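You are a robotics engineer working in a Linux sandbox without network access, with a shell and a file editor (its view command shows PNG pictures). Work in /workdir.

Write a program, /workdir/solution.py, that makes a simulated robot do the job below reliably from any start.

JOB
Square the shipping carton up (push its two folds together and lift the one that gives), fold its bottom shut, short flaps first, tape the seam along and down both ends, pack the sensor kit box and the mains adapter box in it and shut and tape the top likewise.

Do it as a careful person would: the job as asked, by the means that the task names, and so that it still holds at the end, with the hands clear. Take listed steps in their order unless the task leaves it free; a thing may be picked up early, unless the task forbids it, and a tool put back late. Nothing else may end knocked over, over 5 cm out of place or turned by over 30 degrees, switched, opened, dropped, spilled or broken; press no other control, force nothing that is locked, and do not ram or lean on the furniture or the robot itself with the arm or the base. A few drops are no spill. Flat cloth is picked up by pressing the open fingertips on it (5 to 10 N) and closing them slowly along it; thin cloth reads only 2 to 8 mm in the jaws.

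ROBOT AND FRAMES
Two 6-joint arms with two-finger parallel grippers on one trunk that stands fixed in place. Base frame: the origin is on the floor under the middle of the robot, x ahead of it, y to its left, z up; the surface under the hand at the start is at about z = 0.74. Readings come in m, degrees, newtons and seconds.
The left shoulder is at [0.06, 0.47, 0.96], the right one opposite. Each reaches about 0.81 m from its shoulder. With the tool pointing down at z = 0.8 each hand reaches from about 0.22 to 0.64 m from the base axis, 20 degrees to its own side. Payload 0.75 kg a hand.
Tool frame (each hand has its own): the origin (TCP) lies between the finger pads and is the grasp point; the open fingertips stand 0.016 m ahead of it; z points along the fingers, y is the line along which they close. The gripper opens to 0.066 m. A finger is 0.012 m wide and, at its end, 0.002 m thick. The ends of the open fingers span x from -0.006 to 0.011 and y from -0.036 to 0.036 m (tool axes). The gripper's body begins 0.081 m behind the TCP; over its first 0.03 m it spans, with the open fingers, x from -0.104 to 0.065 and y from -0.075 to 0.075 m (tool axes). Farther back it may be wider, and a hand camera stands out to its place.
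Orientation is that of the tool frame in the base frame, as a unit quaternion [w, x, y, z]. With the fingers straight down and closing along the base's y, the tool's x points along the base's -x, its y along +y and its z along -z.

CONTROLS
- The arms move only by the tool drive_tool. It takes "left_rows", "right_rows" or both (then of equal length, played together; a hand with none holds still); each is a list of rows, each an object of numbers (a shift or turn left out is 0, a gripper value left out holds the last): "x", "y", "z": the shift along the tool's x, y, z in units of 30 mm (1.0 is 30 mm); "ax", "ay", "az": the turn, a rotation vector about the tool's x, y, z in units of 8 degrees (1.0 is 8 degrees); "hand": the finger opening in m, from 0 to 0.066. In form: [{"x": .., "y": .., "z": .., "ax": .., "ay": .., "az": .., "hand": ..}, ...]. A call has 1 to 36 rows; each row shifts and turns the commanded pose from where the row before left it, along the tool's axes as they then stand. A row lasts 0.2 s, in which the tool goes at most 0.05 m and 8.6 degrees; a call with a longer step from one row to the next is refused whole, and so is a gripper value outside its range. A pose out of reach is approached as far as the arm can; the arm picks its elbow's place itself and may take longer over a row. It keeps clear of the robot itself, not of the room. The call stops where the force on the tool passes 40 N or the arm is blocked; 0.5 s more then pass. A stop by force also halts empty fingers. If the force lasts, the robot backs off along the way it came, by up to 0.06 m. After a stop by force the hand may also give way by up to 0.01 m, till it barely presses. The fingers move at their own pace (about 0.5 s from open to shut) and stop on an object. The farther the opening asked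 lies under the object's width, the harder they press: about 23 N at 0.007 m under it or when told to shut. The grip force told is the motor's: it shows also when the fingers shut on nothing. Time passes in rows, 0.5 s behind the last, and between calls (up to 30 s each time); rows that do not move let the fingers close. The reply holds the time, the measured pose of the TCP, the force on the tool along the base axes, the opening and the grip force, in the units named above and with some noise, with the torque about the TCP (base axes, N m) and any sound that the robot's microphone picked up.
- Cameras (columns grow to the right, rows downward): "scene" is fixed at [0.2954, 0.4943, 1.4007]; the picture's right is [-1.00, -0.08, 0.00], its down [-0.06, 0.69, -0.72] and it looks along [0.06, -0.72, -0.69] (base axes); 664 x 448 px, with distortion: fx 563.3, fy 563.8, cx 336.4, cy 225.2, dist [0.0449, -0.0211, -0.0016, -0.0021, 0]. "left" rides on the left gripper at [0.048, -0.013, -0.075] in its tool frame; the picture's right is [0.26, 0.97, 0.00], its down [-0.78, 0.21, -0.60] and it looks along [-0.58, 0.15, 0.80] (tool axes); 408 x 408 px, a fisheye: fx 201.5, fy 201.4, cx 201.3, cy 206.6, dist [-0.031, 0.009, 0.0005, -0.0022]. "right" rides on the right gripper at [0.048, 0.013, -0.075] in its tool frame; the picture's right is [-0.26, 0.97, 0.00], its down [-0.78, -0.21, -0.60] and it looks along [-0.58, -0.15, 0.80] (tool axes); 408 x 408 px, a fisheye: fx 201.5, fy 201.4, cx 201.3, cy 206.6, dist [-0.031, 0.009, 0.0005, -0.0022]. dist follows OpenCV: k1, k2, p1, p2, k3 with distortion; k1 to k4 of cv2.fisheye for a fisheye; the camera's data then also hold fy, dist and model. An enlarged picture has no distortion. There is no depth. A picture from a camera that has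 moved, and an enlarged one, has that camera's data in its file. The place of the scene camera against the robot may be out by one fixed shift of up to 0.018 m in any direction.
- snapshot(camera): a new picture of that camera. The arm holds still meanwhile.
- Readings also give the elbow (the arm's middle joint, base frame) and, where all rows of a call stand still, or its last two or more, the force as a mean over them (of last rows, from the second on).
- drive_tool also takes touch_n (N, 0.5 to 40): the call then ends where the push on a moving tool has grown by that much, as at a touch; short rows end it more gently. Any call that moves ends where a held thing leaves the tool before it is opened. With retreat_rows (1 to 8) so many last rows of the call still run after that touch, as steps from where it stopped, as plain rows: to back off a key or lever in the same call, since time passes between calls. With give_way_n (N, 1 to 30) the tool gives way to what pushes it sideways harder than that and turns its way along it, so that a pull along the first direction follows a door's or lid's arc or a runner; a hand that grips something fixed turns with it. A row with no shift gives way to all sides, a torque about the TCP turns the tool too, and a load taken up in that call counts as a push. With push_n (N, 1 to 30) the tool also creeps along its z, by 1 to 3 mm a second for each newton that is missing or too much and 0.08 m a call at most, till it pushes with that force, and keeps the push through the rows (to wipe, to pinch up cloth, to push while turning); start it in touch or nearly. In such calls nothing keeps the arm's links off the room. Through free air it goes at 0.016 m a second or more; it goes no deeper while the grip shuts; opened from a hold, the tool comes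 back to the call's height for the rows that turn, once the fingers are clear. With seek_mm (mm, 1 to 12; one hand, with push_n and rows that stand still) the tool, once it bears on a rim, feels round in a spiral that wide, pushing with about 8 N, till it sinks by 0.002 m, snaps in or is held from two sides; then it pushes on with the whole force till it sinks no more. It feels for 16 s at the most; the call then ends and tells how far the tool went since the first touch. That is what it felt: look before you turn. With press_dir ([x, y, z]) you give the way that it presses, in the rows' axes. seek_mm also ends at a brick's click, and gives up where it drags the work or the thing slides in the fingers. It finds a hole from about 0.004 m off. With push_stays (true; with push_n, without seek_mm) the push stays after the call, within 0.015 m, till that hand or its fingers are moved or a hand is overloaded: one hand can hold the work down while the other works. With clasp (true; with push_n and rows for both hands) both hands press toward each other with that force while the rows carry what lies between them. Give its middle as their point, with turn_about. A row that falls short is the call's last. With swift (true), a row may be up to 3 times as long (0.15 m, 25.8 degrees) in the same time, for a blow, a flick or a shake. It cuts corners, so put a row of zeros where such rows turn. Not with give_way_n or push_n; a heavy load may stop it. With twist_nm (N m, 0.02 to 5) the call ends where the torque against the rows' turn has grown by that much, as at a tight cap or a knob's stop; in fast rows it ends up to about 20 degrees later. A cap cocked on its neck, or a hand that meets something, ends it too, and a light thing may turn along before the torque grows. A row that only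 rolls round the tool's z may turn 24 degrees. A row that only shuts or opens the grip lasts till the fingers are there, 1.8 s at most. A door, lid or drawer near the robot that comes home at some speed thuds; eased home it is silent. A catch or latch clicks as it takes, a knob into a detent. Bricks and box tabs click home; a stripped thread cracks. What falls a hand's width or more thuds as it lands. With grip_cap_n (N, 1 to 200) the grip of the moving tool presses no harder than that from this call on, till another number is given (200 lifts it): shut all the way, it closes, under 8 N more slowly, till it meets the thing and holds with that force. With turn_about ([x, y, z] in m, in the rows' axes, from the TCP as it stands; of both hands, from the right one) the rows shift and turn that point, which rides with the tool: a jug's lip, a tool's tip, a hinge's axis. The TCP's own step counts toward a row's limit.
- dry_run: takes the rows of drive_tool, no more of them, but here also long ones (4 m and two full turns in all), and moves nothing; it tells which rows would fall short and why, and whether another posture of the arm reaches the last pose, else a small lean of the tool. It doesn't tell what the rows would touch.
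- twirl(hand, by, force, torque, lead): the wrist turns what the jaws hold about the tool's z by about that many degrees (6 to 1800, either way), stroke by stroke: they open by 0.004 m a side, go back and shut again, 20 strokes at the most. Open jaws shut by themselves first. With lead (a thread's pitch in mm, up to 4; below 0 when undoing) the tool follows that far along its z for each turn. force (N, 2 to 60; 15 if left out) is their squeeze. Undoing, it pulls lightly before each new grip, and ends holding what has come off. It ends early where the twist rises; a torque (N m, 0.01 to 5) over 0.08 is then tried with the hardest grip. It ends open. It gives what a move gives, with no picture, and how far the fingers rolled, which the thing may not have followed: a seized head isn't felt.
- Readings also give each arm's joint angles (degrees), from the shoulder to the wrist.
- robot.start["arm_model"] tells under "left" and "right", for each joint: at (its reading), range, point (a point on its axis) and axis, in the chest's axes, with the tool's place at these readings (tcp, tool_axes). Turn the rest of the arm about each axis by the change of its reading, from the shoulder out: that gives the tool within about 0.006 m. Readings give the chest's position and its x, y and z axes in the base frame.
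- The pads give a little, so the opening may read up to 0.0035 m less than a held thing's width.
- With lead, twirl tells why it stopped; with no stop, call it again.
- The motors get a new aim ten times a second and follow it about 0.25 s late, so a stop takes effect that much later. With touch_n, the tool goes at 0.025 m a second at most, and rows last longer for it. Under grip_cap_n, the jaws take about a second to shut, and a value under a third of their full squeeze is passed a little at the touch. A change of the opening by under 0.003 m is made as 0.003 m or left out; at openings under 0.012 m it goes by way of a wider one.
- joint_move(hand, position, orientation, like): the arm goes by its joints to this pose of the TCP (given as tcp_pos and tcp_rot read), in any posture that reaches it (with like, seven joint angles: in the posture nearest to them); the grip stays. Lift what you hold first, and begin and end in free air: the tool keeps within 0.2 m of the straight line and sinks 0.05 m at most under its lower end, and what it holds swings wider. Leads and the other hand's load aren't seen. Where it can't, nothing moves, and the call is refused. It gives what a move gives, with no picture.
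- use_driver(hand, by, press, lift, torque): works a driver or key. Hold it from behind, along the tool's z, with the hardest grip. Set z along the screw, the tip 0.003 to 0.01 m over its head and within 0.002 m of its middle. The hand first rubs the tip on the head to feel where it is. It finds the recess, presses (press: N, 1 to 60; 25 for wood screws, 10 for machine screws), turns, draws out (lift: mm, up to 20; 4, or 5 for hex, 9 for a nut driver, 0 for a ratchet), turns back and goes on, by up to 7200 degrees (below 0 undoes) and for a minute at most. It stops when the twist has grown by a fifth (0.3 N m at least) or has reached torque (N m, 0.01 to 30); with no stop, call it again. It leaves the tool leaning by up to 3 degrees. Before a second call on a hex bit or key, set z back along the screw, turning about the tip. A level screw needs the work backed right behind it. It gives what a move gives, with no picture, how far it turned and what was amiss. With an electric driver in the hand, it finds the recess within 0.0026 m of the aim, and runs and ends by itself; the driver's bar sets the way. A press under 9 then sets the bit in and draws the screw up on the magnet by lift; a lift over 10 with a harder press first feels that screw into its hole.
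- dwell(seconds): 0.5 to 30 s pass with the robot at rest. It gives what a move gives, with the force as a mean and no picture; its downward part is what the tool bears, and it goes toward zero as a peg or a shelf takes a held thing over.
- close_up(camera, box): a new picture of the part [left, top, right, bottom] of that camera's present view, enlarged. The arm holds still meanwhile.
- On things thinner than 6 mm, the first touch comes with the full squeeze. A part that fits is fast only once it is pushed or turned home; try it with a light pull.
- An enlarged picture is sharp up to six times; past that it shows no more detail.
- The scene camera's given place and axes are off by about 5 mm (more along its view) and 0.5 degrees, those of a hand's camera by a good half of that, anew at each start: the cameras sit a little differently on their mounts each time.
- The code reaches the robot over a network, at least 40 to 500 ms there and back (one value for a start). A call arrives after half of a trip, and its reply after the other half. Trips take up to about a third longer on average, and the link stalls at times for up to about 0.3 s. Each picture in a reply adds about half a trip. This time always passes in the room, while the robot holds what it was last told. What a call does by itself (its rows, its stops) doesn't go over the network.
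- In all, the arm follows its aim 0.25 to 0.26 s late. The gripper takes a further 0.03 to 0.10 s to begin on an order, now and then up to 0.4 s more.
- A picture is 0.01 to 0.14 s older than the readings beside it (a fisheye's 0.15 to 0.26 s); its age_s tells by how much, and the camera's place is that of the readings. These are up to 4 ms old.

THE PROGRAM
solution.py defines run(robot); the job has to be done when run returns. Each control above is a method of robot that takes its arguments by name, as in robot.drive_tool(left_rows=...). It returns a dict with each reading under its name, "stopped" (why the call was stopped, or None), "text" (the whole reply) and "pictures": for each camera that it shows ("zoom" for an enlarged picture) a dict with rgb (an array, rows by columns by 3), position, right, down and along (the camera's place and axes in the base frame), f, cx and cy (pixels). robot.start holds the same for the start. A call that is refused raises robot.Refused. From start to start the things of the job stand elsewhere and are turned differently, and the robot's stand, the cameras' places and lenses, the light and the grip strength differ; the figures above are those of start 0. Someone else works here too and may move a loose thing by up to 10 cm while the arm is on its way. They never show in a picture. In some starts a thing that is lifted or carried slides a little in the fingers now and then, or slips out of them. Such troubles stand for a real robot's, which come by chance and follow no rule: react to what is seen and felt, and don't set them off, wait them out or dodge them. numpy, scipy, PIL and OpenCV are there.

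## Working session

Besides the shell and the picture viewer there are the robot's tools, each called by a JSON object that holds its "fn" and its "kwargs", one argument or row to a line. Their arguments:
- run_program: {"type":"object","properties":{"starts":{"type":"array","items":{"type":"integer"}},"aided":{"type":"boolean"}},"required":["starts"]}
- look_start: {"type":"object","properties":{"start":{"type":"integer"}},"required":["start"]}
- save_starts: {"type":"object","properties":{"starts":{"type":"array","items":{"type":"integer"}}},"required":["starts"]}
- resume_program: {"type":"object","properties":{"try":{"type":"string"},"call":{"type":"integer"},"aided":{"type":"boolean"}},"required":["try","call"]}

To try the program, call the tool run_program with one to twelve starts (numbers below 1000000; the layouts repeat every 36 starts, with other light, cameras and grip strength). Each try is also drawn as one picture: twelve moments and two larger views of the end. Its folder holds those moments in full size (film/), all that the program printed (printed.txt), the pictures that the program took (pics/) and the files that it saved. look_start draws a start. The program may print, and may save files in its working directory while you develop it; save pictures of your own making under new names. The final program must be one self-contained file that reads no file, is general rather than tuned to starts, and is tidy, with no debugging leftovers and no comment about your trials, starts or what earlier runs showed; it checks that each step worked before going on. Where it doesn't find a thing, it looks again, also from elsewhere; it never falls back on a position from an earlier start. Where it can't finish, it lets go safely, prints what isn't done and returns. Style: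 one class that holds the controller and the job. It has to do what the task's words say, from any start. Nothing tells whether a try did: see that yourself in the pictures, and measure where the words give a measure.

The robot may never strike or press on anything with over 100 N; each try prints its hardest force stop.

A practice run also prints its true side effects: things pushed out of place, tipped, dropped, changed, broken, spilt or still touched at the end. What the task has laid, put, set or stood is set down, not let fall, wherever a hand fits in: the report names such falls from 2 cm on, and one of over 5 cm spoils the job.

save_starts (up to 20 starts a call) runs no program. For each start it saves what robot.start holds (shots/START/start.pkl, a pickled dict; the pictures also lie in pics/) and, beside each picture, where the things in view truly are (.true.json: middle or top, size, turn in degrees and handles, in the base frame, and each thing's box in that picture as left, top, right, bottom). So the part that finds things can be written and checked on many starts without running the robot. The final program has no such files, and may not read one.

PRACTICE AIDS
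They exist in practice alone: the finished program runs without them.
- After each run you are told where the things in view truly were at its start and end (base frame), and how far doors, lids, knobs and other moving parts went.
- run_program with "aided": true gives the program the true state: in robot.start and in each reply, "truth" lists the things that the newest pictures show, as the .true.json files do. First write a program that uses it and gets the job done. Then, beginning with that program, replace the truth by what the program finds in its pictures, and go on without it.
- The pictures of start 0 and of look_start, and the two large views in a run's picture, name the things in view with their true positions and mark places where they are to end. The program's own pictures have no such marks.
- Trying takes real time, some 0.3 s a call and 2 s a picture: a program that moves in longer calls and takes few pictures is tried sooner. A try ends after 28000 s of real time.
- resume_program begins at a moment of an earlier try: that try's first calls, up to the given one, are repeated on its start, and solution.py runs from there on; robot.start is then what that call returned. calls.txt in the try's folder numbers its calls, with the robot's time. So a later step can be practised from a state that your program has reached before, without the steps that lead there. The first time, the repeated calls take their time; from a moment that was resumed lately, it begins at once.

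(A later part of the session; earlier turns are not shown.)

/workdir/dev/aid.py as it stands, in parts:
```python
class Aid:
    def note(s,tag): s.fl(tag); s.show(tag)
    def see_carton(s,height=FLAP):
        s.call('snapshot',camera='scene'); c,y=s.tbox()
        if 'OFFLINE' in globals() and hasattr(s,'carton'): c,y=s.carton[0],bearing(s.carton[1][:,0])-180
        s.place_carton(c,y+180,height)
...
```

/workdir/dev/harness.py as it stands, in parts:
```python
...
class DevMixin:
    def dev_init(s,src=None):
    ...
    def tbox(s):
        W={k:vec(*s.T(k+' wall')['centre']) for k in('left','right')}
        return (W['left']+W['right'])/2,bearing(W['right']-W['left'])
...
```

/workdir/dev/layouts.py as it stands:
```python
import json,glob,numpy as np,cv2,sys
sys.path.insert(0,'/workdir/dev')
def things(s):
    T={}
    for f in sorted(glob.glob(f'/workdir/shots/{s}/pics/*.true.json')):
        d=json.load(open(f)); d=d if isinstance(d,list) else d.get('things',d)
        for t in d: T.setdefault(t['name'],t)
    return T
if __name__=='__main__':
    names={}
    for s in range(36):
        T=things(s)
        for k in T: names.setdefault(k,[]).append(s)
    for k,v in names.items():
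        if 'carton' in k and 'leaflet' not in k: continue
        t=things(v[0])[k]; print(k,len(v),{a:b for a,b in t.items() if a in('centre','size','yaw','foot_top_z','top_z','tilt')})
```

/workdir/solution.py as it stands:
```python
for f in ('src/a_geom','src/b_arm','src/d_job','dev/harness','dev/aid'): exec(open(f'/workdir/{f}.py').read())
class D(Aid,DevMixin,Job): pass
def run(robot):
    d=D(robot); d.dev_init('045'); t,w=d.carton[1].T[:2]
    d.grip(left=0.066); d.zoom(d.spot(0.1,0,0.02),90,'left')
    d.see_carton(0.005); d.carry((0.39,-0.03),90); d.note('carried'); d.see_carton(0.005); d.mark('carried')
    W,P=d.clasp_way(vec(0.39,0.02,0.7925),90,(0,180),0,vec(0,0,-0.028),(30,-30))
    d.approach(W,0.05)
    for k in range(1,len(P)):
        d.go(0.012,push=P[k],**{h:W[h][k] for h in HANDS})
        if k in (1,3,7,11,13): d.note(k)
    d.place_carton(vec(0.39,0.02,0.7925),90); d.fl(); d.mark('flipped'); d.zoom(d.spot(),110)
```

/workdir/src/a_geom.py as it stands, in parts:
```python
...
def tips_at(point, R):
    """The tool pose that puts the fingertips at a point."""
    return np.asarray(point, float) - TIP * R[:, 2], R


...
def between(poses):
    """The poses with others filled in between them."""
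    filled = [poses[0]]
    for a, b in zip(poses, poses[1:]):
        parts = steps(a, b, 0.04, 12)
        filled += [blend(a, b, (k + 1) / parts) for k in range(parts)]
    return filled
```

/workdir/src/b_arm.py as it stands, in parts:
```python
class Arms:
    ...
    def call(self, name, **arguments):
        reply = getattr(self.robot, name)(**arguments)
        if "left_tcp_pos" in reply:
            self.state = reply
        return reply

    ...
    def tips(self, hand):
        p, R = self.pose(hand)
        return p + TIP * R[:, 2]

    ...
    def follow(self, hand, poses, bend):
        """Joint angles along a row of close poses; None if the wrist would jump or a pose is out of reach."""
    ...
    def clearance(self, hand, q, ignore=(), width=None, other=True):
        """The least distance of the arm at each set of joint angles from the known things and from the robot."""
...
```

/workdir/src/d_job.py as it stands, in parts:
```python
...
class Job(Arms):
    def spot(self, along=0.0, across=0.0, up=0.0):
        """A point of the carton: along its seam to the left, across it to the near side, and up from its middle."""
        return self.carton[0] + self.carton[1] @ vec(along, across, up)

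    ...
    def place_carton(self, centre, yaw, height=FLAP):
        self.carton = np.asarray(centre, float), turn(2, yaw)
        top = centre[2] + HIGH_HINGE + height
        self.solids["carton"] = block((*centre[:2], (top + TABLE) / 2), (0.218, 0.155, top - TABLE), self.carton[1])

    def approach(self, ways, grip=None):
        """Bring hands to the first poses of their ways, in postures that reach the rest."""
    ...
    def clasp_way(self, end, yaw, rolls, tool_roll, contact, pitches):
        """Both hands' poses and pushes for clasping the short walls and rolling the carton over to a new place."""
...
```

View /workdir/tmp/m.png

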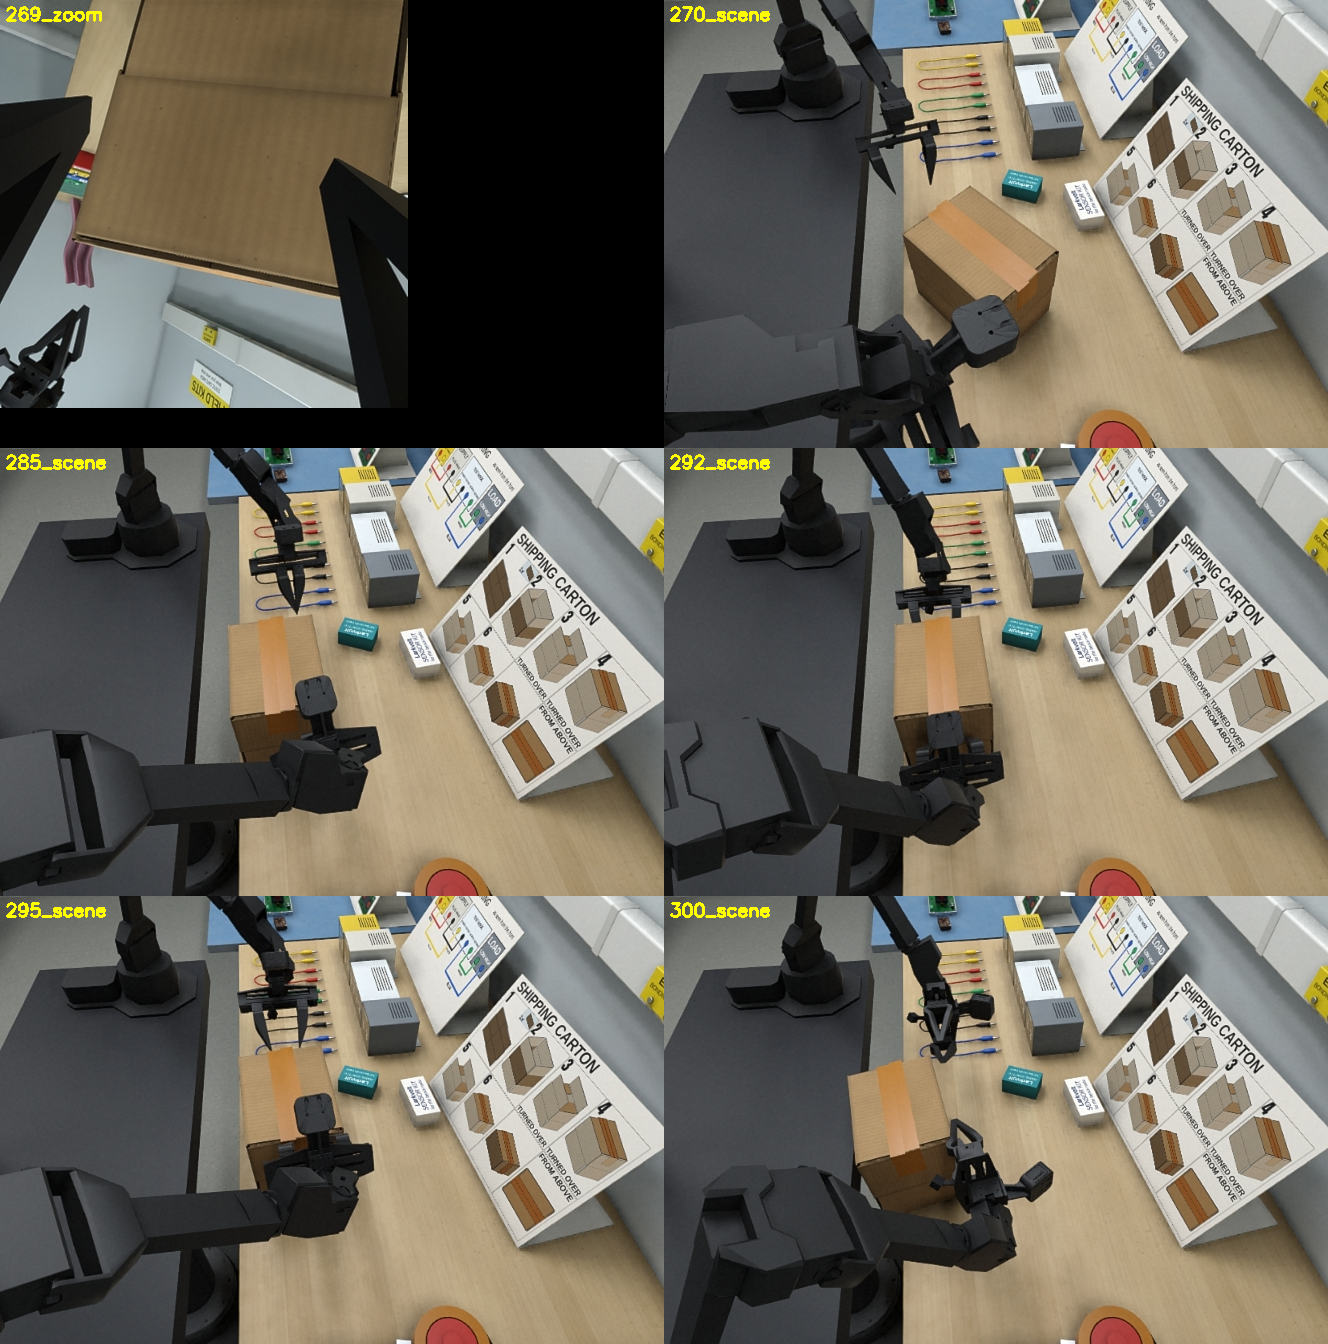

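```bash
cd /workdir; cat runs/021*/printed.txt | cut -c1-230 | head -40; cat runs/021*/solution.py | head -50; tail -5 runs/045*/printed.txt | cut -c1-230
```

```text
[2] off r tip=[ 0.4483 -0.2768  0.9089] dp=[-7. 23. -4.] dR=[0. 0. 2.] F=[ 5.  3. -0.] w=0.03 q=[ 22.  16.  95.  11.  66. -74.]
lw=61 rw=61 bw=119 lbf=0 rtf=-0 rbf=-0 ltf=0 btf=0 bbf=0 fbf=1 ftf=1 | c=[0.463, -0.064, 0.742] yaw=-95.0 tilt=0
lw=61 rw=61 bw=119 lbf=0 rtf=-0 rbf=-0 ltf=0 btf=0 bbf=0 fbf=1 ftf=1 | c=[0.463, -0.064, 0.742] yaw=-95.0 tilt=0
[4] pre l tip=[0.4595 0.132  0.8839] dp=[-0. -4.  4.] dR=[-0. -0. -0.] F=[ 0. -0.  2.] w=0.05 q=[ 17.  44. 102. -76. -81. -58.]
[4] pre r tip=[ 0.4546 -0.2393  0.8866] dp=[-5. 25.  6.] dR=[ 1. -1.  2.] F=[2. 1. 1.] w=0.05 q=[  2.  43. 107. -89. -90. -60.]
lw=62 rw=62 bw=118 lbf=0 rtf=0 rbf=-0 ltf=0 btf=0 bbf=0 fbf=1 ftf=1 | c=[0.462, -0.064, 0.742] yaw=-95.0 tilt=0
[6] in l tip=[0.4587 0.096  0.8625] dp=[-1.  0.  2.] dR=[-0.  0.  0.] F=[-5.  2.  3.] w=0.05 q=[ 22.  49.  98. -71. -79. -58.]
[6] in r tip=[ 0.4508 -0.2044  0.8658] dp=[-9. 20.  6.] dR=[1. 0. 1.] F=[-4. -2.  3.] w=0.0502 q=[  7.  46. 106. -84. -88. -62.]
lw=71 rw=71 bw=109 lbf=0 rtf=0 rbf=-0 ltf=0 btf=0 bbf=0 fbf=1 ftf=1 | c=[0.462, -0.062, 0.742] yaw=-95.0 tilt=0
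[7] in l tip=[0.4658 0.0602 0.8597] dp=[ 6.  4. 10.] dR=[-1. -1.  1.] F=[-5.  5.  9.] w=0.05 q=[ 26.  52.  93. -68. -76. -58.]
[7] in r tip=[ 0.4565 -0.168   0.8642] dp=[-3. 16. 14.] dR=[ 2. -1.  1.] F=[-4. -4.  9.] w=0.0509 q=[ 12.  48. 103. -79. -86. -62.]
lw=70 rw=70 bw=110 lbf=0 rtf=0 rbf=-0 ltf=0 btf=0 bbf=0 fbf=1 ftf=1 | c=[0.465, -0.023, 0.742] yaw=-94.0 tilt=0
[8] clasp l tip=[0.4885 0.0554 0.8592] dp=[27. 27.  9.] dR=[-1. -0.  4.] F=[-10.  19.  14.] w=0.0502 q=[ 26.  53.  89. -66. -73. -56.]
[8] clasp r tip=[ 0.4723 -0.1637  0.8639] dp=[12. -8. 13.] dR=[ 2. -1. -2.] F=[ -8. -18.  11.] w=0.0509 q=[ 13.  48. 102. -76. -84. -61.]
lw=70 rw=70 bw=110 lbf=0 rtf=0 rbf=-0 ltf=0 btf=0 bbf=0 fbf=1 ftf=1 | c=[0.484, -0.021, 0.742] yaw=-96.0 tilt=0
[11] lift l tip=[0.4894 0.0556 0.9156] dp=[ 28.  28. -14.] dR=[1. 1. 4.] F=[ 7. 11. -6.] w=0.0502 q=[ 26.  44.  92. -68. -69. -49.]
[11] lift r tip=[ 0.4701 -0.1612  0.9243] dp=[ 9. -5. -6.] dR=[ 0.  0. -2.] F=[  4. -12.  -5.] w=0.0511 q=[ 13.  38. 105. -78. -81. -53.]
lw=72 rw=72 bw=108 lbf=0 rtf=0 rbf=-0 ltf=0 btf=0 bbf=0 fbf=1 ftf=1 | c=[0.483, -0.023, 0.799] yaw=-97.0 tilt=1
[12] roll l tip=[0.4908 0.0581 0.918 ] dp=[ 30.  30. -12.] dR=[1. 1. 4.] F=[ 6. 11. -5.] w=0.0496 q=[ 25.  44.  92. -68. -69.  41.]
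[12] roll r tip=[ 0.4669 -0.1603  0.9247] dp=[ 7. -4. -5.] dR=[ 0.  0. -1.] F=[  1. -12.  -3.] w=0.0526 q=[ 13.  37. 105. -78. -81.  37.]
lw=83 rw=83 bw=97 lbf=0 rtf=0 rbf=-0 ltf=0 btf=0 bbf=0 fbf=1 ftf=1 | c=[0.371, -0.021, 0.926] yaw=-102.0 tilt=89
import sys; sys.path.insert(0,'/workdir/dev')
from lib import *
def run(robot):
    d=Dev(robot)
    d.cmd['left']=tip([0.425,0.037,0.735],aim(-90,52,90))
    t=np.radians(55); d.cmd['right']=tip([0.455,-0.158-0.16*np.cos(t),0.742+0.16*np.sin(t)],aim(90,80))
    d.snap('scene')
    p,R=d.cmd['right']; d.move(right=(p+[0,-0.05,0.04],R)); d.show('off',['right']); print(ang(d))
    p,R=d.cmd['left']; d.move(left=[(p+[0,0.03,0.02],R),(p+[0,0.08,0.14],R)]); print(ang(d))
    c=A([0.46,-0.064]); z=0.845
    def hands(c,z,gap,roll,el=0):
        return dict(left=tip([c[0],c[1]+gap,z],aim(-90,el,roll)),right=tip([c[0],c[1]-gap,z],aim(90,el,-roll)))
    H=hands(c,0.88,0.2,90)
    goto2(d,{'left':(*H['left'],[29,47,103,-64,-76,-63]),'right':(*H['right'],[15,44,112,-76,-84,-67])},grip={'left':0.05,'right':0.05}); d.show('pre'); d.snap('scene'); print(ang(d))
    d.move(**hands(c,0.86,0.16,90),step=0.01); d.show('in'); print(ang(d))
    d.move(**hands(c,0.85,0.12,90),step=0.01); d.show('in'); print(ang(d))
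    d.move(**hands(c,0.85,0.092,90),step=0.005); d.show('clasp'); print(ang(d)); d.snap('scene'); d.snap('left')
    d.move(**hands(c,0.93,0.092,90),step=0.01); d.show('lift'); print(ang(d))
    d.move(**hands(c,0.93,0.092,0),ang=5); d.show('roll'); d.snap('scene'); print(ang(d))
restored off 347.5 349.2
{'name': 'red tape gun', 'centre': [0.525, -0.413, 0.769], 'size': [0.307, 0.125, 0.058], 'yaw': -12.0, 'tilt': 0, 'foot_top_z': [0.74, 0.798], 'handles': [[0.43, -0.41, 0.769]]}
[210]  wall 92 bot L103 R102 F91 B91 top L0 R0 F-0 B2 c=[ 0.402 -0.108  0.866] yaw=-53 tilt=90
== MARK taped call 210 t=380.4
```

```bash
cd /workdir; cat > solution.py <<'EOF'
for f in ('src/a_geom','src/b_arm','src/d_job','dev/harness','dev/aid'): exec(open(f'/workdir/{f}.py').read())
class D(Aid,DevMixin,Job): pass
def run(robot):
    d=D(robot); d.dev_init('046')
    for pitch,roll,force,width in ((30,0,9,0.05),(5,0,9,0.05),(30,0,9,0.066),(30,0,18,0.05)):
        d.see_carton(0.005); t=d.carton[1][:,0]
        P=lambda h,off,up:tips_at(d.spot(SIDE[h]*(LONG+0.004+off),0,up),d.carton[1]@aim(90+90*SIDE[h],pitch,roll))
        d.approach({h:[P(h,0.03,-0.01),P(h,0,-0.01),P(h,0,0.04)] for h in HANDS},width)
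        push={h:-force*SIDE[h]*t for h in HANDS}
        d.go(0.01,push=push,**{h:P(h,0,-0.01) for h in HANDS}); d.note(f'V {pitch} {force} {width} clasp')
        d.go(0.01,**{h:P(h,0,0.03) for h in HANDS}); d.note('lift')
        d.call('dwell',seconds=3); d.fl('dwell')
        d.go(0.01,**{h:P(h,0,-0.01) for h in HANDS})
        d.go(0.01,push={h:np.zeros(3) for h in HANDS},**{h:P(h,0.04,-0.01) for h in HANDS})
EOF
python3 dev/offline.py 046 carried | tail -5 | cut -c1-200
```

```text
[277] V 30 18 0.05 clasp r tip=[ 0.306 -0.107  0.864] dp=[-35.  39.   7.] dR=[2. 1. 7.] F=[0 0 0] w=0.05 q=[ 32.  21. 126. -87. -54.  38.]
[279] lift wall 92 bot L102 R102 F91 B91 top L0 R0 F0 B1 c=[ 0.34  -0.036  0.866] yaw=-88 tilt=90
[279] lift l tip=[0.296 0.038 0.914] dp=[-38. -36.  17.] dR=[-3. -0. -6.] F=[0 0 0] w=0.05 q=[ 44.  16. 120. -82. -44.  49.]
[279] lift r tip=[ 0.306 -0.107  0.911] dp=[-36.  38.  14.] dR=[ 2. -0.  7.] F=[0 0 0] w=0.05 q=[ 32.  14. 125. -93. -54.  47.]
[281] dwell wall 92 bot L102 R102 F91 B91 top L0 R0 F0 B1 c=[ 0.34  -0.036  0.866] yaw=-88 tilt=90
```

{"fn": "resume_program", "kwargs": {
  "try": "046",
  "call": 229,
  "aided": true
}}

```text
refused: try: one of 035_start9, 036_start9, 037_start9, 038_start9, 039_start9, 040_start9, 041_start9, 042_start9, 043_start9, 044_start9, 045_start9, 046_start9
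```

{"fn": "resume_program", "kwargs": {
  "try": "046_start9",
  "call": 229,
  "aided": true
}}

```text
start 9: the program ran to its end; ended at 506 s after 53 calls; force stops 0; side effects: none; picture: runs/047_start9/film.png
truly, at the start (base frame, m): sensor kit box middle [0.631, 0.087, 0.76], turned 86.0 degrees; shipping carton inside top [0.406, -0.058, 0.818], turned -90.0 degrees; mains adapter box middle [0.5, 0.184, 0.76], turned 149.0 degrees; shipping carton back bottom flap middle [0.36, -0.208, 0.751], turned to 0.0 degrees (shut 90.0, open 0.0); shipping carton left bottom flap middle [0.366, -0.028, 0.748], turned to 0.0 degrees (shut 90.0, open 0.0); shipping carton front bottom flap middle [0.361, -0.058, 0.742], turned to 0.0 degrees (shut 90.0, open 0.0); blue patch lead middle [0.363, 0.322, 0.743]; shipping carton right bottom flap middle [0.364, -0.238, 0.744], turned to -0.0 degrees (shut 90.0, open 0.0); shipping carton back wall middle [0.449, -0.209, 0.751], turned to 178.0 degrees (shut 90.0, open 0.0); shipping carton left wall middle [0.45, -0.029, 0.748], turned to 2.0 degrees (shut 90.0, open 0.0); blue patch plug middle [0.472, 0.298, 0.746], turned -90.0 degrees; shipping carton right wall middle [0.449, -0.239, 0.744], turned to 2.0 degrees (shut 90.0, open 0.0); blue patch plug middle [0.472, 0.346, 0.746], turned -90.0 degrees; shipping carton left top flap middle [0.535, -0.029, 0.748], turned to 0.0 degrees (shut 90.0, open 0.0); shipping carton back top flap middle [0.538, -0.209, 0.751], turned to 0.0 degrees (shut 90.0, open 0.0); shipping carton front top flap middle [0.539, -0.059, 0.742], turned to 0.0 degrees (shut 90.0, open 0.0)
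truly, at the end (base frame, m): shipping carton middle [0.263, -0.028, 0.866], turned -93.0 degrees; sensor kit box middle [0.646, 0.088, 0.76], turned 95.0 degrees; shipping carton inside top [0.339, -0.033, 0.911], turned -93.0 degrees; mains adapter box middle [0.523, 0.164, 0.76], turned 153.0 degrees; shipping carton right wall middle [0.333, -0.137, 0.866], turned to 91.6 degrees (shut 90.0, open 0.0); shipping carton left wall middle [0.346, 0.076, 0.866], turned to 91.6 degrees (shut 90.0, open 0.0); shipping carton left top flap middle [0.346, 0.076, 0.782], turned to 0.0 degrees (shut 90.0, open 0.0); shipping carton right top flap middle [0.333, -0.137, 0.782], turned to 0.3 degrees (shut 90.0, open 0.0); shipping carton right bottom flap middle [0.334, -0.1, 0.905], turned to 102.0 degrees (shut 90.0, open 0.0); shipping carton back bottom flap middle [0.378, -0.031, 0.917], turned to 90.3 degrees (shut 90.0, open 0.0); shipping carton back wall middle [0.416, -0.033, 0.866], turned to 88.4 degrees (shut 90.0, open 0.0); shipping carton front bottom flap middle [0.301, -0.03, 0.917], turned to 90.5 degrees (shut 90.0, open 0.0); shipping carton back top flap middle [0.416, -0.033, 0.778], turned to 0.7 degrees (shut 90.0, open 0.0); shipping carton front top flap middle [0.263, -0.028, 0.778], turned to 0.2 degrees (shut 90.0, open 0.0); blue patch lead middle [0.363, 0.322, 0.743]; blue patch plug middle [0.472, 0.298, 0.746], turned -90.0 degrees
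truly, parts that move: shipping carton back bottom flap turns from 90 (shut) to 0 (open) degrees: 0 at the start, 0 to 90.8 on the way, 90.3 at the end; shipping carton left bottom flap turns from 90 (shut) to 0 (open) degrees: 0 at the start, 0 to 102.7 on the way, 102.3 at the end; shipping carton front bottom flap turns from 90 (shut) to 0 (open) degrees: 0 at the start, 0 to 90.7 on the way, 90.5 at the end; shipping carton right bottom flap turns from 90 (shut) to 0 (open) degrees: -0 at the start, -0 to 102.3 on the way, 102 at the end; shipping carton back wall turns from 90 (shut) to 0 (open) degrees: 178 at the start, 88.4 to 178 on the way, 88.4 at the end; shipping carton left wall turns from 90 (shut) to 0 (open) degrees: 2 at the start, 2 to 91.6 on the way, 91.6 at the end; shipping carton right wall turns from 90 (shut) to 0 (open) degrees: 2 at the start, 2 to 91.6 on the way, 91.6 at the end; shipping carton left top flap turns from 90 (shut) to 0 (open) degrees: 0 at the start, 0 to 0 on the way, 0 at the end
  0.866] yaw=-91 tilt=90
[248] V 5 9 0.05 clasp l tip=[0.333 0.073 0.857] dp=[-5. -2.  1.] dR=[-0.  0. -0.] F=[-2. 16.  4.] w=0.0503 q=[ 34.  38. 123. -59. -75.  16.]
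[248] V 5 9 0.05 clasp r tip=[ 0.335 -0.143  0.856] dp=[-5.  2.  0.] dR=[0. 0. 1.] F=[ -4. -16.   4.] w=0.05 q=[ 22.  37. 129. -72. -80.  14.]
[250] lift wall 92 bot L102 R102 F91 B90 top L0 R0 F-0 B1 c=[ 0.345 -0.034  0.903] yaw=-91 tilt=90
[250] lift l tip=[0.333 0.074 0.891] dp=[-5. -2. -5.] dR=[ 1.  1. -1.] F=[ 4. 10. -5.] w=0.0503 q=[ 34.  31. 125. -61. -72.  22.]
[250] lift r tip=[ 0.334 -0.142  0.894] dp=[-5.  2. -2.] dR=[-0.  1.  1.] F=[  3. -13.  -5.] w=0.05 q=[ 22.  29. 130. -73. -78.  20.]
[252] dwell wall 92 bot L102 R102 F91 B90 top L0 R0 F-0 B1 c=[ 0.344 -0.034  0.903] yaw=-91 tilt=90
[263] V 30 9 0.066 clasp wall 92 bot L102 R102 F91 B90 top L0 R0 F0 B1 c=[ 0.34  -0.033  0.866] yaw=-92 tilt=90
[263] V 30 9 0.066 clasp l tip=[0.334 0.074 0.853] dp=[-7. -2. -3.] dR=[ 0.  1. -1.] F=[-3. 16.  2.] w=0.0659 q=[ 37.  24. 121. -80. -46.  41.]
[263] V 30 9 0.066 clasp r tip=[ 0.335 -0.142  0.856] dp=[-5.  2. -0.] dR=[-0.  0.  1.] F=[ -4. -16.   2.] w=0.0659 q=[ 27.  20. 130. -84. -51.  36.]
[265] lift wall 92 bot L102 R102 F91 B90 top L0 R0 F0 B1 c=[ 0.34  -0.033  0.866] yaw=-92 tilt=90
[265] lift l tip=[0.333 0.074 0.89 ] dp=[-9. -2. -6.] dR=[ 0.  1. -1.] F=[-0. 14. -3.] w=0.0659 q=[ 37.  19. 120. -87. -45.  50.]
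[265] lift r tip=[ 0.334 -0.142  0.895] dp=[-6.  2. -2.] dR=[0. 0. 1.] F=[ -0. -14.  -4.] w=0.0659 q=[ 27.  13. 129. -90. -50.  45.]
[267] dwell wall 92 bot L102 R102 F90 B90 top L0 R0 F0 B1 c=[ 0.34  -0.033  0.866] yaw=-92 tilt=90
[276] V 30 18 0.05 clasp wall 92 bot L102 R102 F90 B90 top L0 R0 F0 B1 c=[ 0.34  -0.032  0.866] yaw=-93 tilt=90
[276] V 30 18 0.05 clasp l tip=[0.332 0.075 0.856] dp=[-10.  -3.  -0.] dR=[-0.  1. -1.] F=[-3. 30.  1.] w=0.05 q=[ 36.  24. 120. -82. -47.  42.]
[276] V 30 18 0.05 clasp r tip=[ 0.33  -0.14   0.855] dp=[-7.  2. -1.] dR=[0. 1. 1.] F=[ -4. -30.   2.] w=0.05 q=[ 28.  20. 131. -82. -51.  35.]
[278] lift wall 92 bot L102 R102 F90 B90 top L0 R0 F0 B1 c=[ 0.34  -0.032  0.867] yaw=-93 tilt=90
[278] lift l tip=[0.332 0.075 0.89 ] dp=[-11.  -3.  -6.] dR=[ 0.  1. -2.] F=[-0. 28. -4.] w=0.05 q=[ 36.  19. 120. -89. -46.  51.]
[278] lift r tip=[ 0.33  -0.14   0.893] dp=[-7.  2. -3.] dR=[0. 1. 0.] F=[ -1. -28.  -4.] w=0.05 q=[ 28.  13. 130. -88. -50.  46.]
[280] dwell wall 92 bot L102 R102 F90 B90 top L0 R0 F0 B1 c=[ 0.34  -0.032  0.867] yaw=-93 tilt=90
```

```bash
cd /workdir; cat > solution.py <<'EOF'
for f in ('src/a_geom','src/b_arm','src/d_job','dev/harness','dev/aid'): exec(open(f'/workdir/{f}.py').read())
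class D(Aid,DevMixin,Job): pass
def run(robot):
    d=D(robot); d.dev_init('046'); force=8
    for pitch,roll,width in ((10,0,.05),(15,0,.05),(20,0,.05),(25,0,.05),(10,180,.05),(20,180,.05),(30,180,.05),(15,90,0),(30,90,0),(45,90,0),(30,45,0.0),(10,0,0.0)):
        d.see_carton(0.005); t=d.carton[1][:,0]
        P=lambda h,off,up:tips_at(d.spot(SIDE[h]*(LONG+0.004+off),0,up),d.carton[1]@aim(90+90*SIDE[h],pitch,roll*SIDE[h]))
        try: d.approach({h:[P(h,0.03,0.0),P(h,0,0.0),P(h,0,0.04)] for h in HANDS},width)
        except Trouble as e: print(pitch,roll,e); continue
        push={h:-force*SIDE[h]*t for h in HANDS}
        d.go(0.01,push=push,**{h:P(h,0,0.0) for h in HANDS})
        d.go(0.01,**{h:P(h,0,0.035) for h in HANDS}); d.call('snapshot',camera='scene')
        print(pitch,roll,width,'rise',round(d.tbox()[0][2]-0.866,3),'tips',[round(d.tips(h)[2]-0.866,3) for h in HANDS],[round(d.state[h+'_force'][1]) for h in HANDS],d.T('right wall')['centre'][2],d.T('left wall')['centre'][2],d.T('shipping carton')['tilt'])
        d.go(0.01,**{h:P(h,0,0.0) for h in HANDS})
        d.go(0.01,push={h:np.zeros(3) for h in HANDS},**{h:P(h,0.04,0.0) for h in HANDS})
EOF
python3 dev/offline.py 046 carried | tail -15 | cut -c1-200
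```

```text
restored carried 408.1 408.1
10 0 0.05 rise 0.0 tips [np.float64(0.039), np.float64(0.037)] [0, 0] 0.866 0.866 90
15 0 0.05 rise 0.0 tips [np.float64(0.045), np.float64(0.043)] [0, 0] 0.866 0.866 90
20 0 0.05 rise 0.0 tips [np.float64(0.049), np.float64(0.046)] [0, 0] 0.866 0.866 90
25 0 0.05 rise 0.0 tips [np.float64(0.05), np.float64(0.047)] [0, 0] 0.866 0.866 90
10 180 0.05 rise 0.0 tips [np.float64(0.039), np.float64(0.037)] [0, 0] 0.866 0.866 90
20 180 0.05 rise 0.0 tips [np.float64(0.049), np.float64(0.046)] [0, 0] 0.866 0.866 90
30 180 0.05 rise 0.0 tips [np.float64(0.051), np.float64(0.048)] [0, 0] 0.866 0.866 90
15 90 0 rise 0.0 tips [np.float64(0.039), np.float64(0.038)] [0, 0] 0.866 0.866 90
30 90 0 rise 0.0 tips [np.float64(0.045), np.float64(0.044)] [0, 0] 0.866 0.866 90
45 90 0 rise 0.0 tips [np.float64(0.051), np.float64(0.049)] [0, 0] 0.866 0.866 90
30 45 0.0 rise 0.0 tips [np.float64(0.045), np.float64(0.044)] [0, 0] 0.866 0.866 90
10 0 0.0 rise 0.0 tips [np.float64(0.044), np.float64(0.042)] [0, 0] 0.866 0.866 90
```

{"fn": "resume_program", "kwargs": {
  "try": "046_start9",
  "call": 229,
  "aided": true
}}

```text
start 9: the program ran to its end; ended at 627 s after 113 calls; force stops 1, the hardest at 44 N; side effects: none; picture: runs/048_start9/film.png
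truly, at the start (base frame, m): sensor kit box middle [0.631, 0.087, 0.76], turned 86.0 degrees; shipping carton inside top [0.406, -0.058, 0.818], turned -90.0 degrees; mains adapter box middle [0.5, 0.184, 0.76], turned 149.0 degrees; shipping carton back bottom flap middle [0.36, -0.208, 0.751], turned to 0.0 degrees (shut 90.0, open 0.0); shipping carton left bottom flap middle [0.366, -0.028, 0.748], turned to 0.0 degrees (shut 90.0, open 0.0); shipping carton front bottom flap middle [0.361, -0.058, 0.742], turned to 0.0 degrees (shut 90.0, open 0.0); blue patch lead middle [0.363, 0.322, 0.743]; shipping carton right bottom flap middle [0.364, -0.238, 0.744], turned to -0.0 degrees (shut 90.0, open 0.0); shipping carton back wall middle [0.449, -0.209, 0.751], turned to 178.0 degrees (shut 90.0, open 0.0); shipping carton left wall middle [0.45, -0.029, 0.748], turned to 2.0 degrees (shut 90.0, open 0.0); blue patch plug middle [0.472, 0.298, 0.746], turned -90.0 degrees; shipping carton right wall middle [0.449, -0.239, 0.744], turned to 2.0 degrees (shut 90.0, open 0.0); blue patch plug middle [0.472, 0.346, 0.746], turned -90.0 degrees; shipping carton left top flap middle [0.535, -0.029, 0.748], turned to 0.0 degrees (shut 90.0, open 0.0); shipping carton back top flap middle [0.538, -0.209, 0.751], turned to 0.0 degrees (shut 90.0, open 0.0); shipping carton front top flap middle [0.539, -0.059, 0.742], turned to 0.0 degrees (shut 90.0, open 0.0)
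truly, at the end (base frame, m): shipping carton middle [0.288, -0.022, 0.866], turned -105.0 degrees; sensor kit box middle [0.646, 0.088, 0.76], turned 95.0 degrees; shipping carton inside top [0.362, -0.042, 0.911], turned -105.0 degrees; mains adapter box middle [0.523, 0.164, 0.76], turned 153.0 degrees; shipping carton right wall middle [0.335, -0.143, 0.866], turned to 91.6 degrees (shut 90.0, open 0.0); shipping carton right bottom flap middle [0.344, -0.106, 0.905], turned to 101.8 degrees (shut 90.0, open 0.0); shipping carton right top flap middle [0.335, -0.143, 0.782], turned to 0.3 degrees (shut 90.0, open 0.0); blue patch plug middle [0.472, 0.298, 0.746], turned -90.0 degrees; shipping carton back bottom flap middle [0.4, -0.047, 0.917], turned to 90.1 degrees (shut 90.0, open 0.0); blue patch plug middle [0.472, 0.346, 0.746], turned -90.0 degrees; shipping carton front bottom flap middle [0.325, -0.032, 0.917], turned to 90.4 degrees (shut 90.0, open 0.0); shipping carton back wall middle [0.437, -0.057, 0.866], turned to 88.4 degrees (shut 90.0, open 0.0); shipping carton back top flap middle [0.437, -0.057, 0.778], turned to 0.6 degrees (shut 90.0, open 0.0); black patch plug middle [0.472, 0.402, 0.746], turned -90.0 degrees; shipping carton front top flap middle [0.288, -0.022, 0.778], turned to 0.7 degrees (shut 90.0, open 0.0); shipping carton left bottom flap middle [0.382, 0.027, 0.906], turned to 101.5 degrees (shut 90.0, open 0.0)
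truly, parts that move: shipping carton back bottom flap turns from 90 (shut) to 0 (open) degrees: 0 at the start, 0 to 90.7 on the way, 90.1 at the end; shipping carton left bottom flap turns from 90 (shut) to 0 (open) degrees: 0 at the start, 0 to 102.3 on the way, 101.5 at the end; shipping carton front bottom flap turns from 90 (shut) to 0 (open) degrees: 0 at the start, 0 to 90.6 on the way, 90.4 at the end; shipping carton right bottom flap turns from 90 (shut) to 0 (open) degrees: -0 at the start, -0 to 102.1 on the way, 101.8 at the end; shipping carton back wall turns from 90 (shut) to 0 (open) degrees: 178 at the start, 88.4 to 178 on the way, 88.4 at the end; shipping carton left wall turns from 90 (shut) to 0 (open) degrees: 2 at the start, 2 to 91.6 on the way, 91.6 at the end; shipping carton right wall turns from 90 (shut) to 0 (open) degrees: 2 at the start, 2 to 91.6 on the way, 91.6 at the end; shipping carton left top flap turns from 90 (shut) to 0 (open) degrees: 0 at the start, 0 to 0 on the way, 0 at the end
restored carried 408.1 409.2
10 0 0.05 rise 0.031 tips [np.float64(0.031), np.float64(0.033)] [9, -10] 0.899 0.895 90
15 0 0.05 rise 0.031 tips [np.float64(0.033), np.float64(0.033)] [8, -8] 0.899 0.896 90
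20 0 0.05 rise 0.001 tips [np.float64(0.032), np.float64(0.033)] [11, -12] 0.867 0.866 90
25 0 0.05 rise 0.0 tips [np.float64(0.031), np.float64(0.036)] [11, -12] 0.866 0.866 90
10 180 0.05 rise 0.031 tips [np.float64(0.032), np.float64(0.032)] [12, -12] 0.898 0.897 90
20 180 0.05 rise 0.001 tips [np.float64(0.039), np.float64(0.035)] [14, -14] 0.868 0.866 90
30 180 0.05 rise 0.0 tips [np.float64(0.03), np.float64(0.03)] [18, -18] 0.866 0.866 90
15 90 0 rise 0.031 tips [np.float64(0.033), np.float64(0.032)] [9, -11] 0.897 0.897 90
30 90 0 rise 0.027 tips [np.float64(0.029), np.float64(0.031)] [12, -14] 0.894 0.893 90
45 90 0 rise 0.031 tips [np.float64(0.027), np.float64(0.03)] [12, -12] 0.9 0.894 90
30 45 0.0 rise 0.0 tips [np.float64(0.033), np.float64(0.033)] [11, -14] 0.866 0.866 90
  !![342] stopped in row 25 (left hand): the force on the tool passed its limit at 44 N (the readings are from after the stop); the commanded pose is now the measured one
10 0 the arm stopped: stopped in row 25 (left hand): the force on the tool passed its limit at 44 N (the readings are from after the stop); the commanded pose is now the measured one
```

```bash
cd /workdir; cat tmp/k5.py | head -30; cat > tmp/k6.py <<'EOF'
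import pickle,itertools,sys
for f in ('src/a_geom','src/b_arm','src/d_job'): exec(open(f'/workdir/{f}.py').read())
class R: start=pickle.load(open('/workdir/shots/0/start.pkl','rb'))
d=Job(R())
def ev(W,width=0.05):
    out=[]
    for h in HANDS:
        best=(-1,None,None)
        for b in (1,-1):
            p=d.follow(h,between(W[h]),b)
            if p is None: continue
            sp=min((p-LOW).min(),(HIGH-p).min(),np.abs(p[:,4]).min()-8)
            if sp>best[0]: best=(round(sp),b,round(1000*d.clearance(h,p,ignore=('carton',),width=width,other=False).min()))
        out.append(best)
    return out
if __name__=='__main__':
  for (c,psi) in (((0.40,-0.12),125),((0.40,-0.08),110),((0.39,-0.03),100),((0.39,0.0),90),((0.42,0.0),90)):
    d.place_carton(vec(*c,0.866),psi)
    for roll,tr,p in itertools.product((180,-180),(0,180,90,-90),(12,)):
        W,P=d.clasp_way(vec(0.39,0.02,0.7925),90,(0,roll),tr,vec(0,0,-0.028),(p,-p))
        e=ev(W)
        if min(x[0] for x in e)>0: print(c,psi,roll,tr,p,e)
EOF
python3 tmp/k6.py
```

```text
import pickle
for f in ('src/a_geom','src/b_arm','src/d_job'): exec(open(f'/workdir/{f}.py').read())
class R0: start=pickle.load(open('/workdir/shots/9/start.pkl','rb'))
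d=Job(R0)
for c0,y0 in (((0.38,-0.03),90),((0.42,-0.03),95),((0.40,-0.08),105),((0.40,-0.1),115)):
  d.place_carton(vec(*c0,0.866),y0)
  for c1,y1 in (((0.38,0.02),90),((0.42,0.02),90)):
    s=f'{c0}{y0} {c1}{y1}: '
    for tr in (0,180):
      for r in (180,-180):
        for p in (20,30):
            W,_=d.clasp_way(vec(*c1,0.7925),y1,(0,r),tr,vec(0,0,-0.028),(p,-p))
            res=[d.posture(h,W[h]) for h in HANDS]
            if all(b for b,_ in res): s+=f'[{tr},{r},{p}: '+'/'.join('--' if b is None else f'{"+" if b>0 else "-"}{sp:.0f}' for b,sp in res)+'] '
    print(s)
(0.4, -0.12) 125 180 90 12 [(26, -1, 7), (5, 1, 27)]
(0.4, -0.12) 125 -180 -90 12 [(26, -1, 20), (5, 1, 27)]
(0.4, -0.08) 110 180 0 12 [(1, 1, -2), (18, 1, -2)]
(0.4, -0.08) 110 180 180 12 [(1, -1, 16), (13, -1, 16)]
(0.4, -0.08) 110 180 90 12 [(26, -1, 27), (18, 1, 27)]
(0.4, -0.08) 110 180 -90 12 [(19, 1, 27), (13, -1, 27)]
(0.4, -0.08) 110 -180 0 12 [(13, -1, -2), (13, -1, -2)]
(0.4, -0.08) 110 -180 180 12 [(13, 1, 16), (14, 1, 16)]
(0.4, -0.08) 110 -180 90 12 [(19, 1, 27), (13, -1, 27)]
(0.4, -0.08) 110 -180 -90 12 [(26, -1, 27), (18, 1, 27)]
(0.39, -0.03) 100 180 0 12 [(6, 1, -2), (25, 1, -2)]
(0.39, -0.03) 100 180 180 12 [(6, -1, 16), (21, -1, 16)]
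(0.39, -0.03) 100 180 90 12 [(26, -1, 27), (25, 1, 27)]
(0.39, -0.03) 100 180 -90 12 [(26, 1, 27), (21, -1, 27)]
(0.39, -0.03) 100 -180 0 12 [(13, -1, -2), (14, -1, -2)]
(0.39, -0.03) 100 -180 180 12 [(13, 1, 16), (14, 1, 16)]
(0.39, -0.03) 100 -180 90 12 [(26, 1, 27), (21, -1, 27)]
(0.39, -0.03) 100 -180 -90 12 [(26, -1, 27), (25, 1, 27)]
(0.39, 0.0) 90 180 0 12 [(16, 1, -2), (16, 1, -2)]
(0.39, 0.0) 90 180 180 12 [(16, -1, 16), (16, -1, 16)]
(0.39, 0.0) 90 180 90 12 [(26, -1, 27), (25, 1, 27)]
(0.39, 0.0) 90 180 -90 12 [(26, 1, 27), (23, -1, 27)]
(0.39, 0.0) 90 -180 0 12 [(13, -1, -2), (14, -1, -2)]
(0.39, 0.0) 90 -180 180 12 [(13, 1, 16), (14, 1, 16)]
(0.39, 0.0) 90 -180 90 12 [(26, 1, 27), (23, -1, 27)]
(0.39, 0.0) 90 -180 -90 12 [(26, -1, 27), (25, 1, 27)]
(0.42, 0.0) 90 180 0 12 [(20, 1, -2), (20, 1, -2)]
(0.42, 0.0) 90 180 180 12 [(20, -1, 16), (20, -1, 16)]
(0.42, 0.0) 90 180 90 12 [(26, -1, 27), (25, 1, 27)]
(0.42, 0.0) 90 180 -90 12 [(26, 1, 27), (23, -1, 27)]
(0.42, 0.0) 90 -180 0 12 [(13, -1, -2), (14, -1, -2)]
(0.42, 0.0) 90 -180 180 12 [(13, 1, 16), (14, 1, 16)]
(0.42, 0.0) 90 -180 90 12 [(26, 1, 27), (23, -1, 27)]
(0.42, 0.0) 90 -180 -90 12 [(26, -1, 27), (25, 1, 27)]
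```

```bash
cd /workdir; cat tmp/lay.py; python3 tmp/lay.py
```

```text
import sys; sys.path.insert(0,'/workdir/dev')
from layouts import *
from lib import *
import pickle
W=np.full((4*290,9*190,3),255,np.uint8)
for s in range(36):
    T=things(s)
    lead=T.get('blue patch lead')
    off=A(lead['centre'][:2])-[0.313,0.172] if lead else None
    w=T.get('shipping carton back wall'); ins=T.get('shipping carton inside')
    l=T.get('shipping carton left wall'); 
    g=T.get('red tape gun'); k=T['sensor kit box']; a=T['mains adapter box']
    yaw=ins['yaw'] if ins else None
    u=A([np.cos(np.radians(yaw)),np.sin(np.radians(yaw))]); 
    c=A(w['centre'][:2])-u*0.075 if w else A(l['centre'][:2])+u*0.105
    cam=json.load(open(f'/workdir/shots/{s}/pics/000_scene.json'))
    print(s,'off',None if off is None else off.round(2),'pack',c.round(2),yaw,'kit',A(k['centre'][:2]).round(2),k['yaw'],'ad',A(a['centre'][:2]).round(2),a['yaw'],'gun',g and (A(g['centre'][:2]).round(2),g['yaw']),'cam',A(cam['position']).round(1))
    ox,oy=(s%9)*190,(s//9)*290
    def px(p): return (int(ox+10+(p[0]-0.1)*250),int(oy+130-p[1]*250))
    def rect(c,yaw,L,Wd,col):
        R=rv(Z,yaw)[:2,:2]; P=[px(A(c[:2])+R@A([i*L/2,j*Wd/2])) for i,j in((1,1),(1,-1),(-1,-1),(-1,1))]
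        cv2.polylines(W,[A(P)],True,col,2)
    rect(c,yaw,0.36,0.25,(40,90,160)); rect(k['centre'],k['yaw'],0.11,0.054,(90,90,90)); rect(a['centre'],a['yaw'],0.082,0.05,(160,160,0))
    if g: rect(g['centre'],g['yaw'],0.307,0.125,(0,0,255))
    if off is not None:
        cv2.line(W,px([0.2+off[0],0.45]),px([0.2+off[0],-0.6]),(0,0,0),1); cv2.line(W,px([0.65+off[0],0.45]),px([0.65+off[0],-0.6]),(0,0,0),1)
        rect(A([0.35,0.145+0.1])+off,0,0.2,0.2,(255,0,0)); rect(A([0.575,0.14+0.1])+off,0,0.15,0.2,(0,160,0))
    cv2.circle(W,px([0.1,0]),3,(0,0,0),-1); cv2.putText(W,str(s),(ox+5,oy+20),0,0.6,(0,0,0),2)
cv2.imwrite('/workdir/tmp/m.png',W)
0 off [0. 0.] pack [ 0.33 -0.21] -80.0 kit [0.48 0.03] 50.0 ad [0.33 0.07] -134.0 gun (array([ 0.5 , -0.49]), 17.0) cam [0.3 0.5 1.4]
1 off None pack [ 0.37 -0.2 ] -115.0 kit [0.58 0.06] 149.0 ad [0.33 0.05] 2.0 gun (array([ 0.47, -0.44]), 22.0) cam [-0.7  1.   2. ]
2 off [0.  0.1] pack [ 0.43 -0.14] -93.0 kit [0.6  0.17] -23.0 ad [0.41 0.12] -165.0 gun None cam [0.2 0.1 1.7]
3 off [0.  0.1] pack [ 0.35 -0.13] -62.0 kit [0.42 0.16] -7.0 ad [0.57 0.13] -2.0 gun None cam [-0.1 -0.3  2. ]
4 off [0.05 0.05] pack [ 0.47 -0.17] -53.0 kit [0.37 0.15] 2.0 ad [0.32 0.08] 9.0 gun None cam [0.  0.3 1.6]
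5 off [0.05 0.1 ] pack [ 0.51 -0.16] -76.0 kit [0.6  0.16] 5.0 ad [0.33 0.16] 144.0 gun None cam [ 0.2 -0.5  1.6]
6 off [0.  0.1] pack [ 0.38 -0.14] -90.0 kit [0.6  0.08] 90.0 ad [0.33 0.13] 146.0 gun None cam [-0.   0.4  1.4]
7 off [0.05 0.05] pack [ 0.43 -0.19] -101.0 kit [0.59 0.1 ] -71.0 ad [ 0.63 -0.13] -15.0 gun None cam [ 0.3 -0.7  1.4]
8 off [0.  0.1] pack [ 0.3  -0.14] -86.0 kit [0.56 0.03] 124.0 ad [0.35 0.14] 126.0 gun None cam [ 0.2 -1.   1.6]
9 off [0.05 0.15] pack [ 0.45 -0.13] -90.0 kit [0.63 0.09] 86.0 ad [0.5  0.18] 149.0 gun None cam [ 0.4 -0.6  1.5]
10 off None pack [ 0.47 -0.11] -83.0 kit [0.62 0.17] 36.0 ad [0.45 0.15] 169.0 gun None cam [0.  0.7 1.7]
11 off [0.  0.1] pack [ 0.43 -0.19] -67.0 kit [0.57 0.02] 119.0 ad [0.35 0.15] -57.0 gun None cam [ 0.2 -0.8  1.4]
12 off [0.  0.1] pack [ 0.39 -0.17] -76.0 kit [0.67 0.11] 12.0 ad [0.45 0.1 ] 166.0 gun None cam [ 0.1 -0.7  1.4]
13 off [0.  0.1] pack [ 0.31 -0.05] -82.0 kit [0.65 0.1 ] 167.0 ad [0.45 0.11] 88.0 gun None cam [0.1 0.5 1.5]
14 off [0.05 0.05] pack [ 0.42 -0.21] -82.0 kit [0.56 0.09] -118.0 ad [0.36 0.05] -177.0 gun None cam [ 0.2 -0.8  1.8]
15 off None pack [ 0.48 -0.17] -56.0 kit [0.39 0.09] 147.0 ad [0.59 0.08] 89.0 gun (array([ 0.44, -0.48]), 16.0) cam [-0.1  0.9  1.9]
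16 off [-0.05  0.1 ] pack [ 0.34 -0.12] -108.0 kit [0.53 0.07] 166.0 ad [0.56 0.17] -99.0 gun None cam [-0.1  0.4  1.5]
17 off None pack [ 0.44 -0.28] -80.0 kit [0.57 0.  ] -118.0 ad [0.32 0.05] 147.0 gun None cam [ 0.1 -0.8  1.4]
18 off [0. 0.] pack [ 0.38 -0.24] -90.0 kit [ 0.59 -0.05] 163.0 ad [0.48 0.07] 139.0 gun None cam [ 0.1 -0.8  1.4]
19 off [0.05 0.2 ] pack [ 0.43 -0.04] -90.0 kit [0.46 0.22] -77.0 ad [0.36 0.24] -67.0 gun None cam [ 0.2 -0.8  1.7]
20 off None pack [ 0.44 -0.21] -93.0 kit [0.53 0.04] -173.0 ad [0.36 0.08] -167.0 gun (array([ 0.46, -0.51]), -7.0) cam [0.  0.8 1.6]
21 off [-0.05  0.  ] pack [ 0.29 -0.23] -106.0 kit [0.47 0.  ] 163.0 ad [0.31 0.02] 133.0 gun (array([ 0.41, -0.49]), 13.0) cam [0.1 0.3 1.5]
22 off None pack [ 0.38 -0.14] -90.0 kit [0.61 0.09] 70.0 ad [0.49 0.12] 139.0 gun None cam [-0.1  1.3  1.6]
23 off [-0.05  0.05] pack [ 0.3 -0.2] -82.0 kit [0.36 0.08] -57.0 ad [0.5 0. ] 88.0 gun None cam [ 0.2 -0.6  1.6]
24 off [0.  0.1] pack [ 0.46 -0.08] 10.0 kit [0.56 0.18] -6.0 ad [0.34 0.11] -163.0 gun (array([ 0.44, -0.33]), 15.0) cam [ 0.3 -0.6  1.5]
25 off [0.  0.1] pack [ 0.38 -0.14] -90.0 kit [0.57 0.  ] 139.0 ad [0.34 0.17] -34.0 gun None cam [0.1 0.2 1.7]
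26 off [-0.05  0.05] pack [ 0.31 -0.19] -62.0 kit [0.45 0.07] -55.0 ad [0.32 0.07] 156.0 gun None cam [-0.2  0.6  2.2]
27 off [0.1  0.15] pack [ 0.46 -0.03] -93.0 kit [0.6 0.2] 45.0 ad [0.47 0.22] -69.0 gun None cam [ 0.2 -0.9  1.6]
28 off [0.05 0.2 ] pack [ 0.42 -0.04] -90.0 kit [0.58 0.25] 30.0 ad [0.41 0.24] -161.0 gun None cam [0.1 0.4 1.5]
29 off [0.05 0.1 ] pack [ 0.43 -0.13] -113.0 kit [0.56 0.12] -165.0 ad [0.41 0.14] 48.0 gun None cam [ 0.3 -0.6  1.5]
30 off [0.  0.1] pack [ 0.46 -0.15] -114.0 kit [0.49 0.17] -52.0 ad [0.31 0.12] 68.0 gun None cam [ 0.  -0.9  1.6]
31 off [-0.05  0.1 ] pack [ 0.4  -0.17] -93.0 kit [0.5  0.14] -59.0 ad [0.26 0.1 ] -3.0 gun None cam [ 0.2 -0.7  1.5]
32 off [-0.05  0.1 ] pack [ 0.32 -0.17] -125.0 kit [0.51 0.11] 128.0 ad [0.38 0.1 ] -18.0 gun (array([ 0.45, -0.44]), -1.0) cam [-0.3  0.6  2.1]
33 off [0.  0.1] pack [ 0.37 -0.18] -58.0 kit [0.55 0.12] 80.0 ad [0.33 0.07] -152.0 gun None cam [0.2 0.6 1.3]
34 off [-0.05  0.05] pack [ 0.33 -0.24] -102.0 kit [0.46 0.05] 166.0 ad [0.32 0.09] 148.0 gun (array([ 0.41, -0.51]), -2.0) cam [0.2 0.5 1.3]
35 off [0.  0.1] pack [ 0.42 -0.16] -90.0 kit [0.4  0.14] 50.0 ad [0.3  0.15] -92.0 gun None cam [ 0.1 -0.7  1.4]
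```

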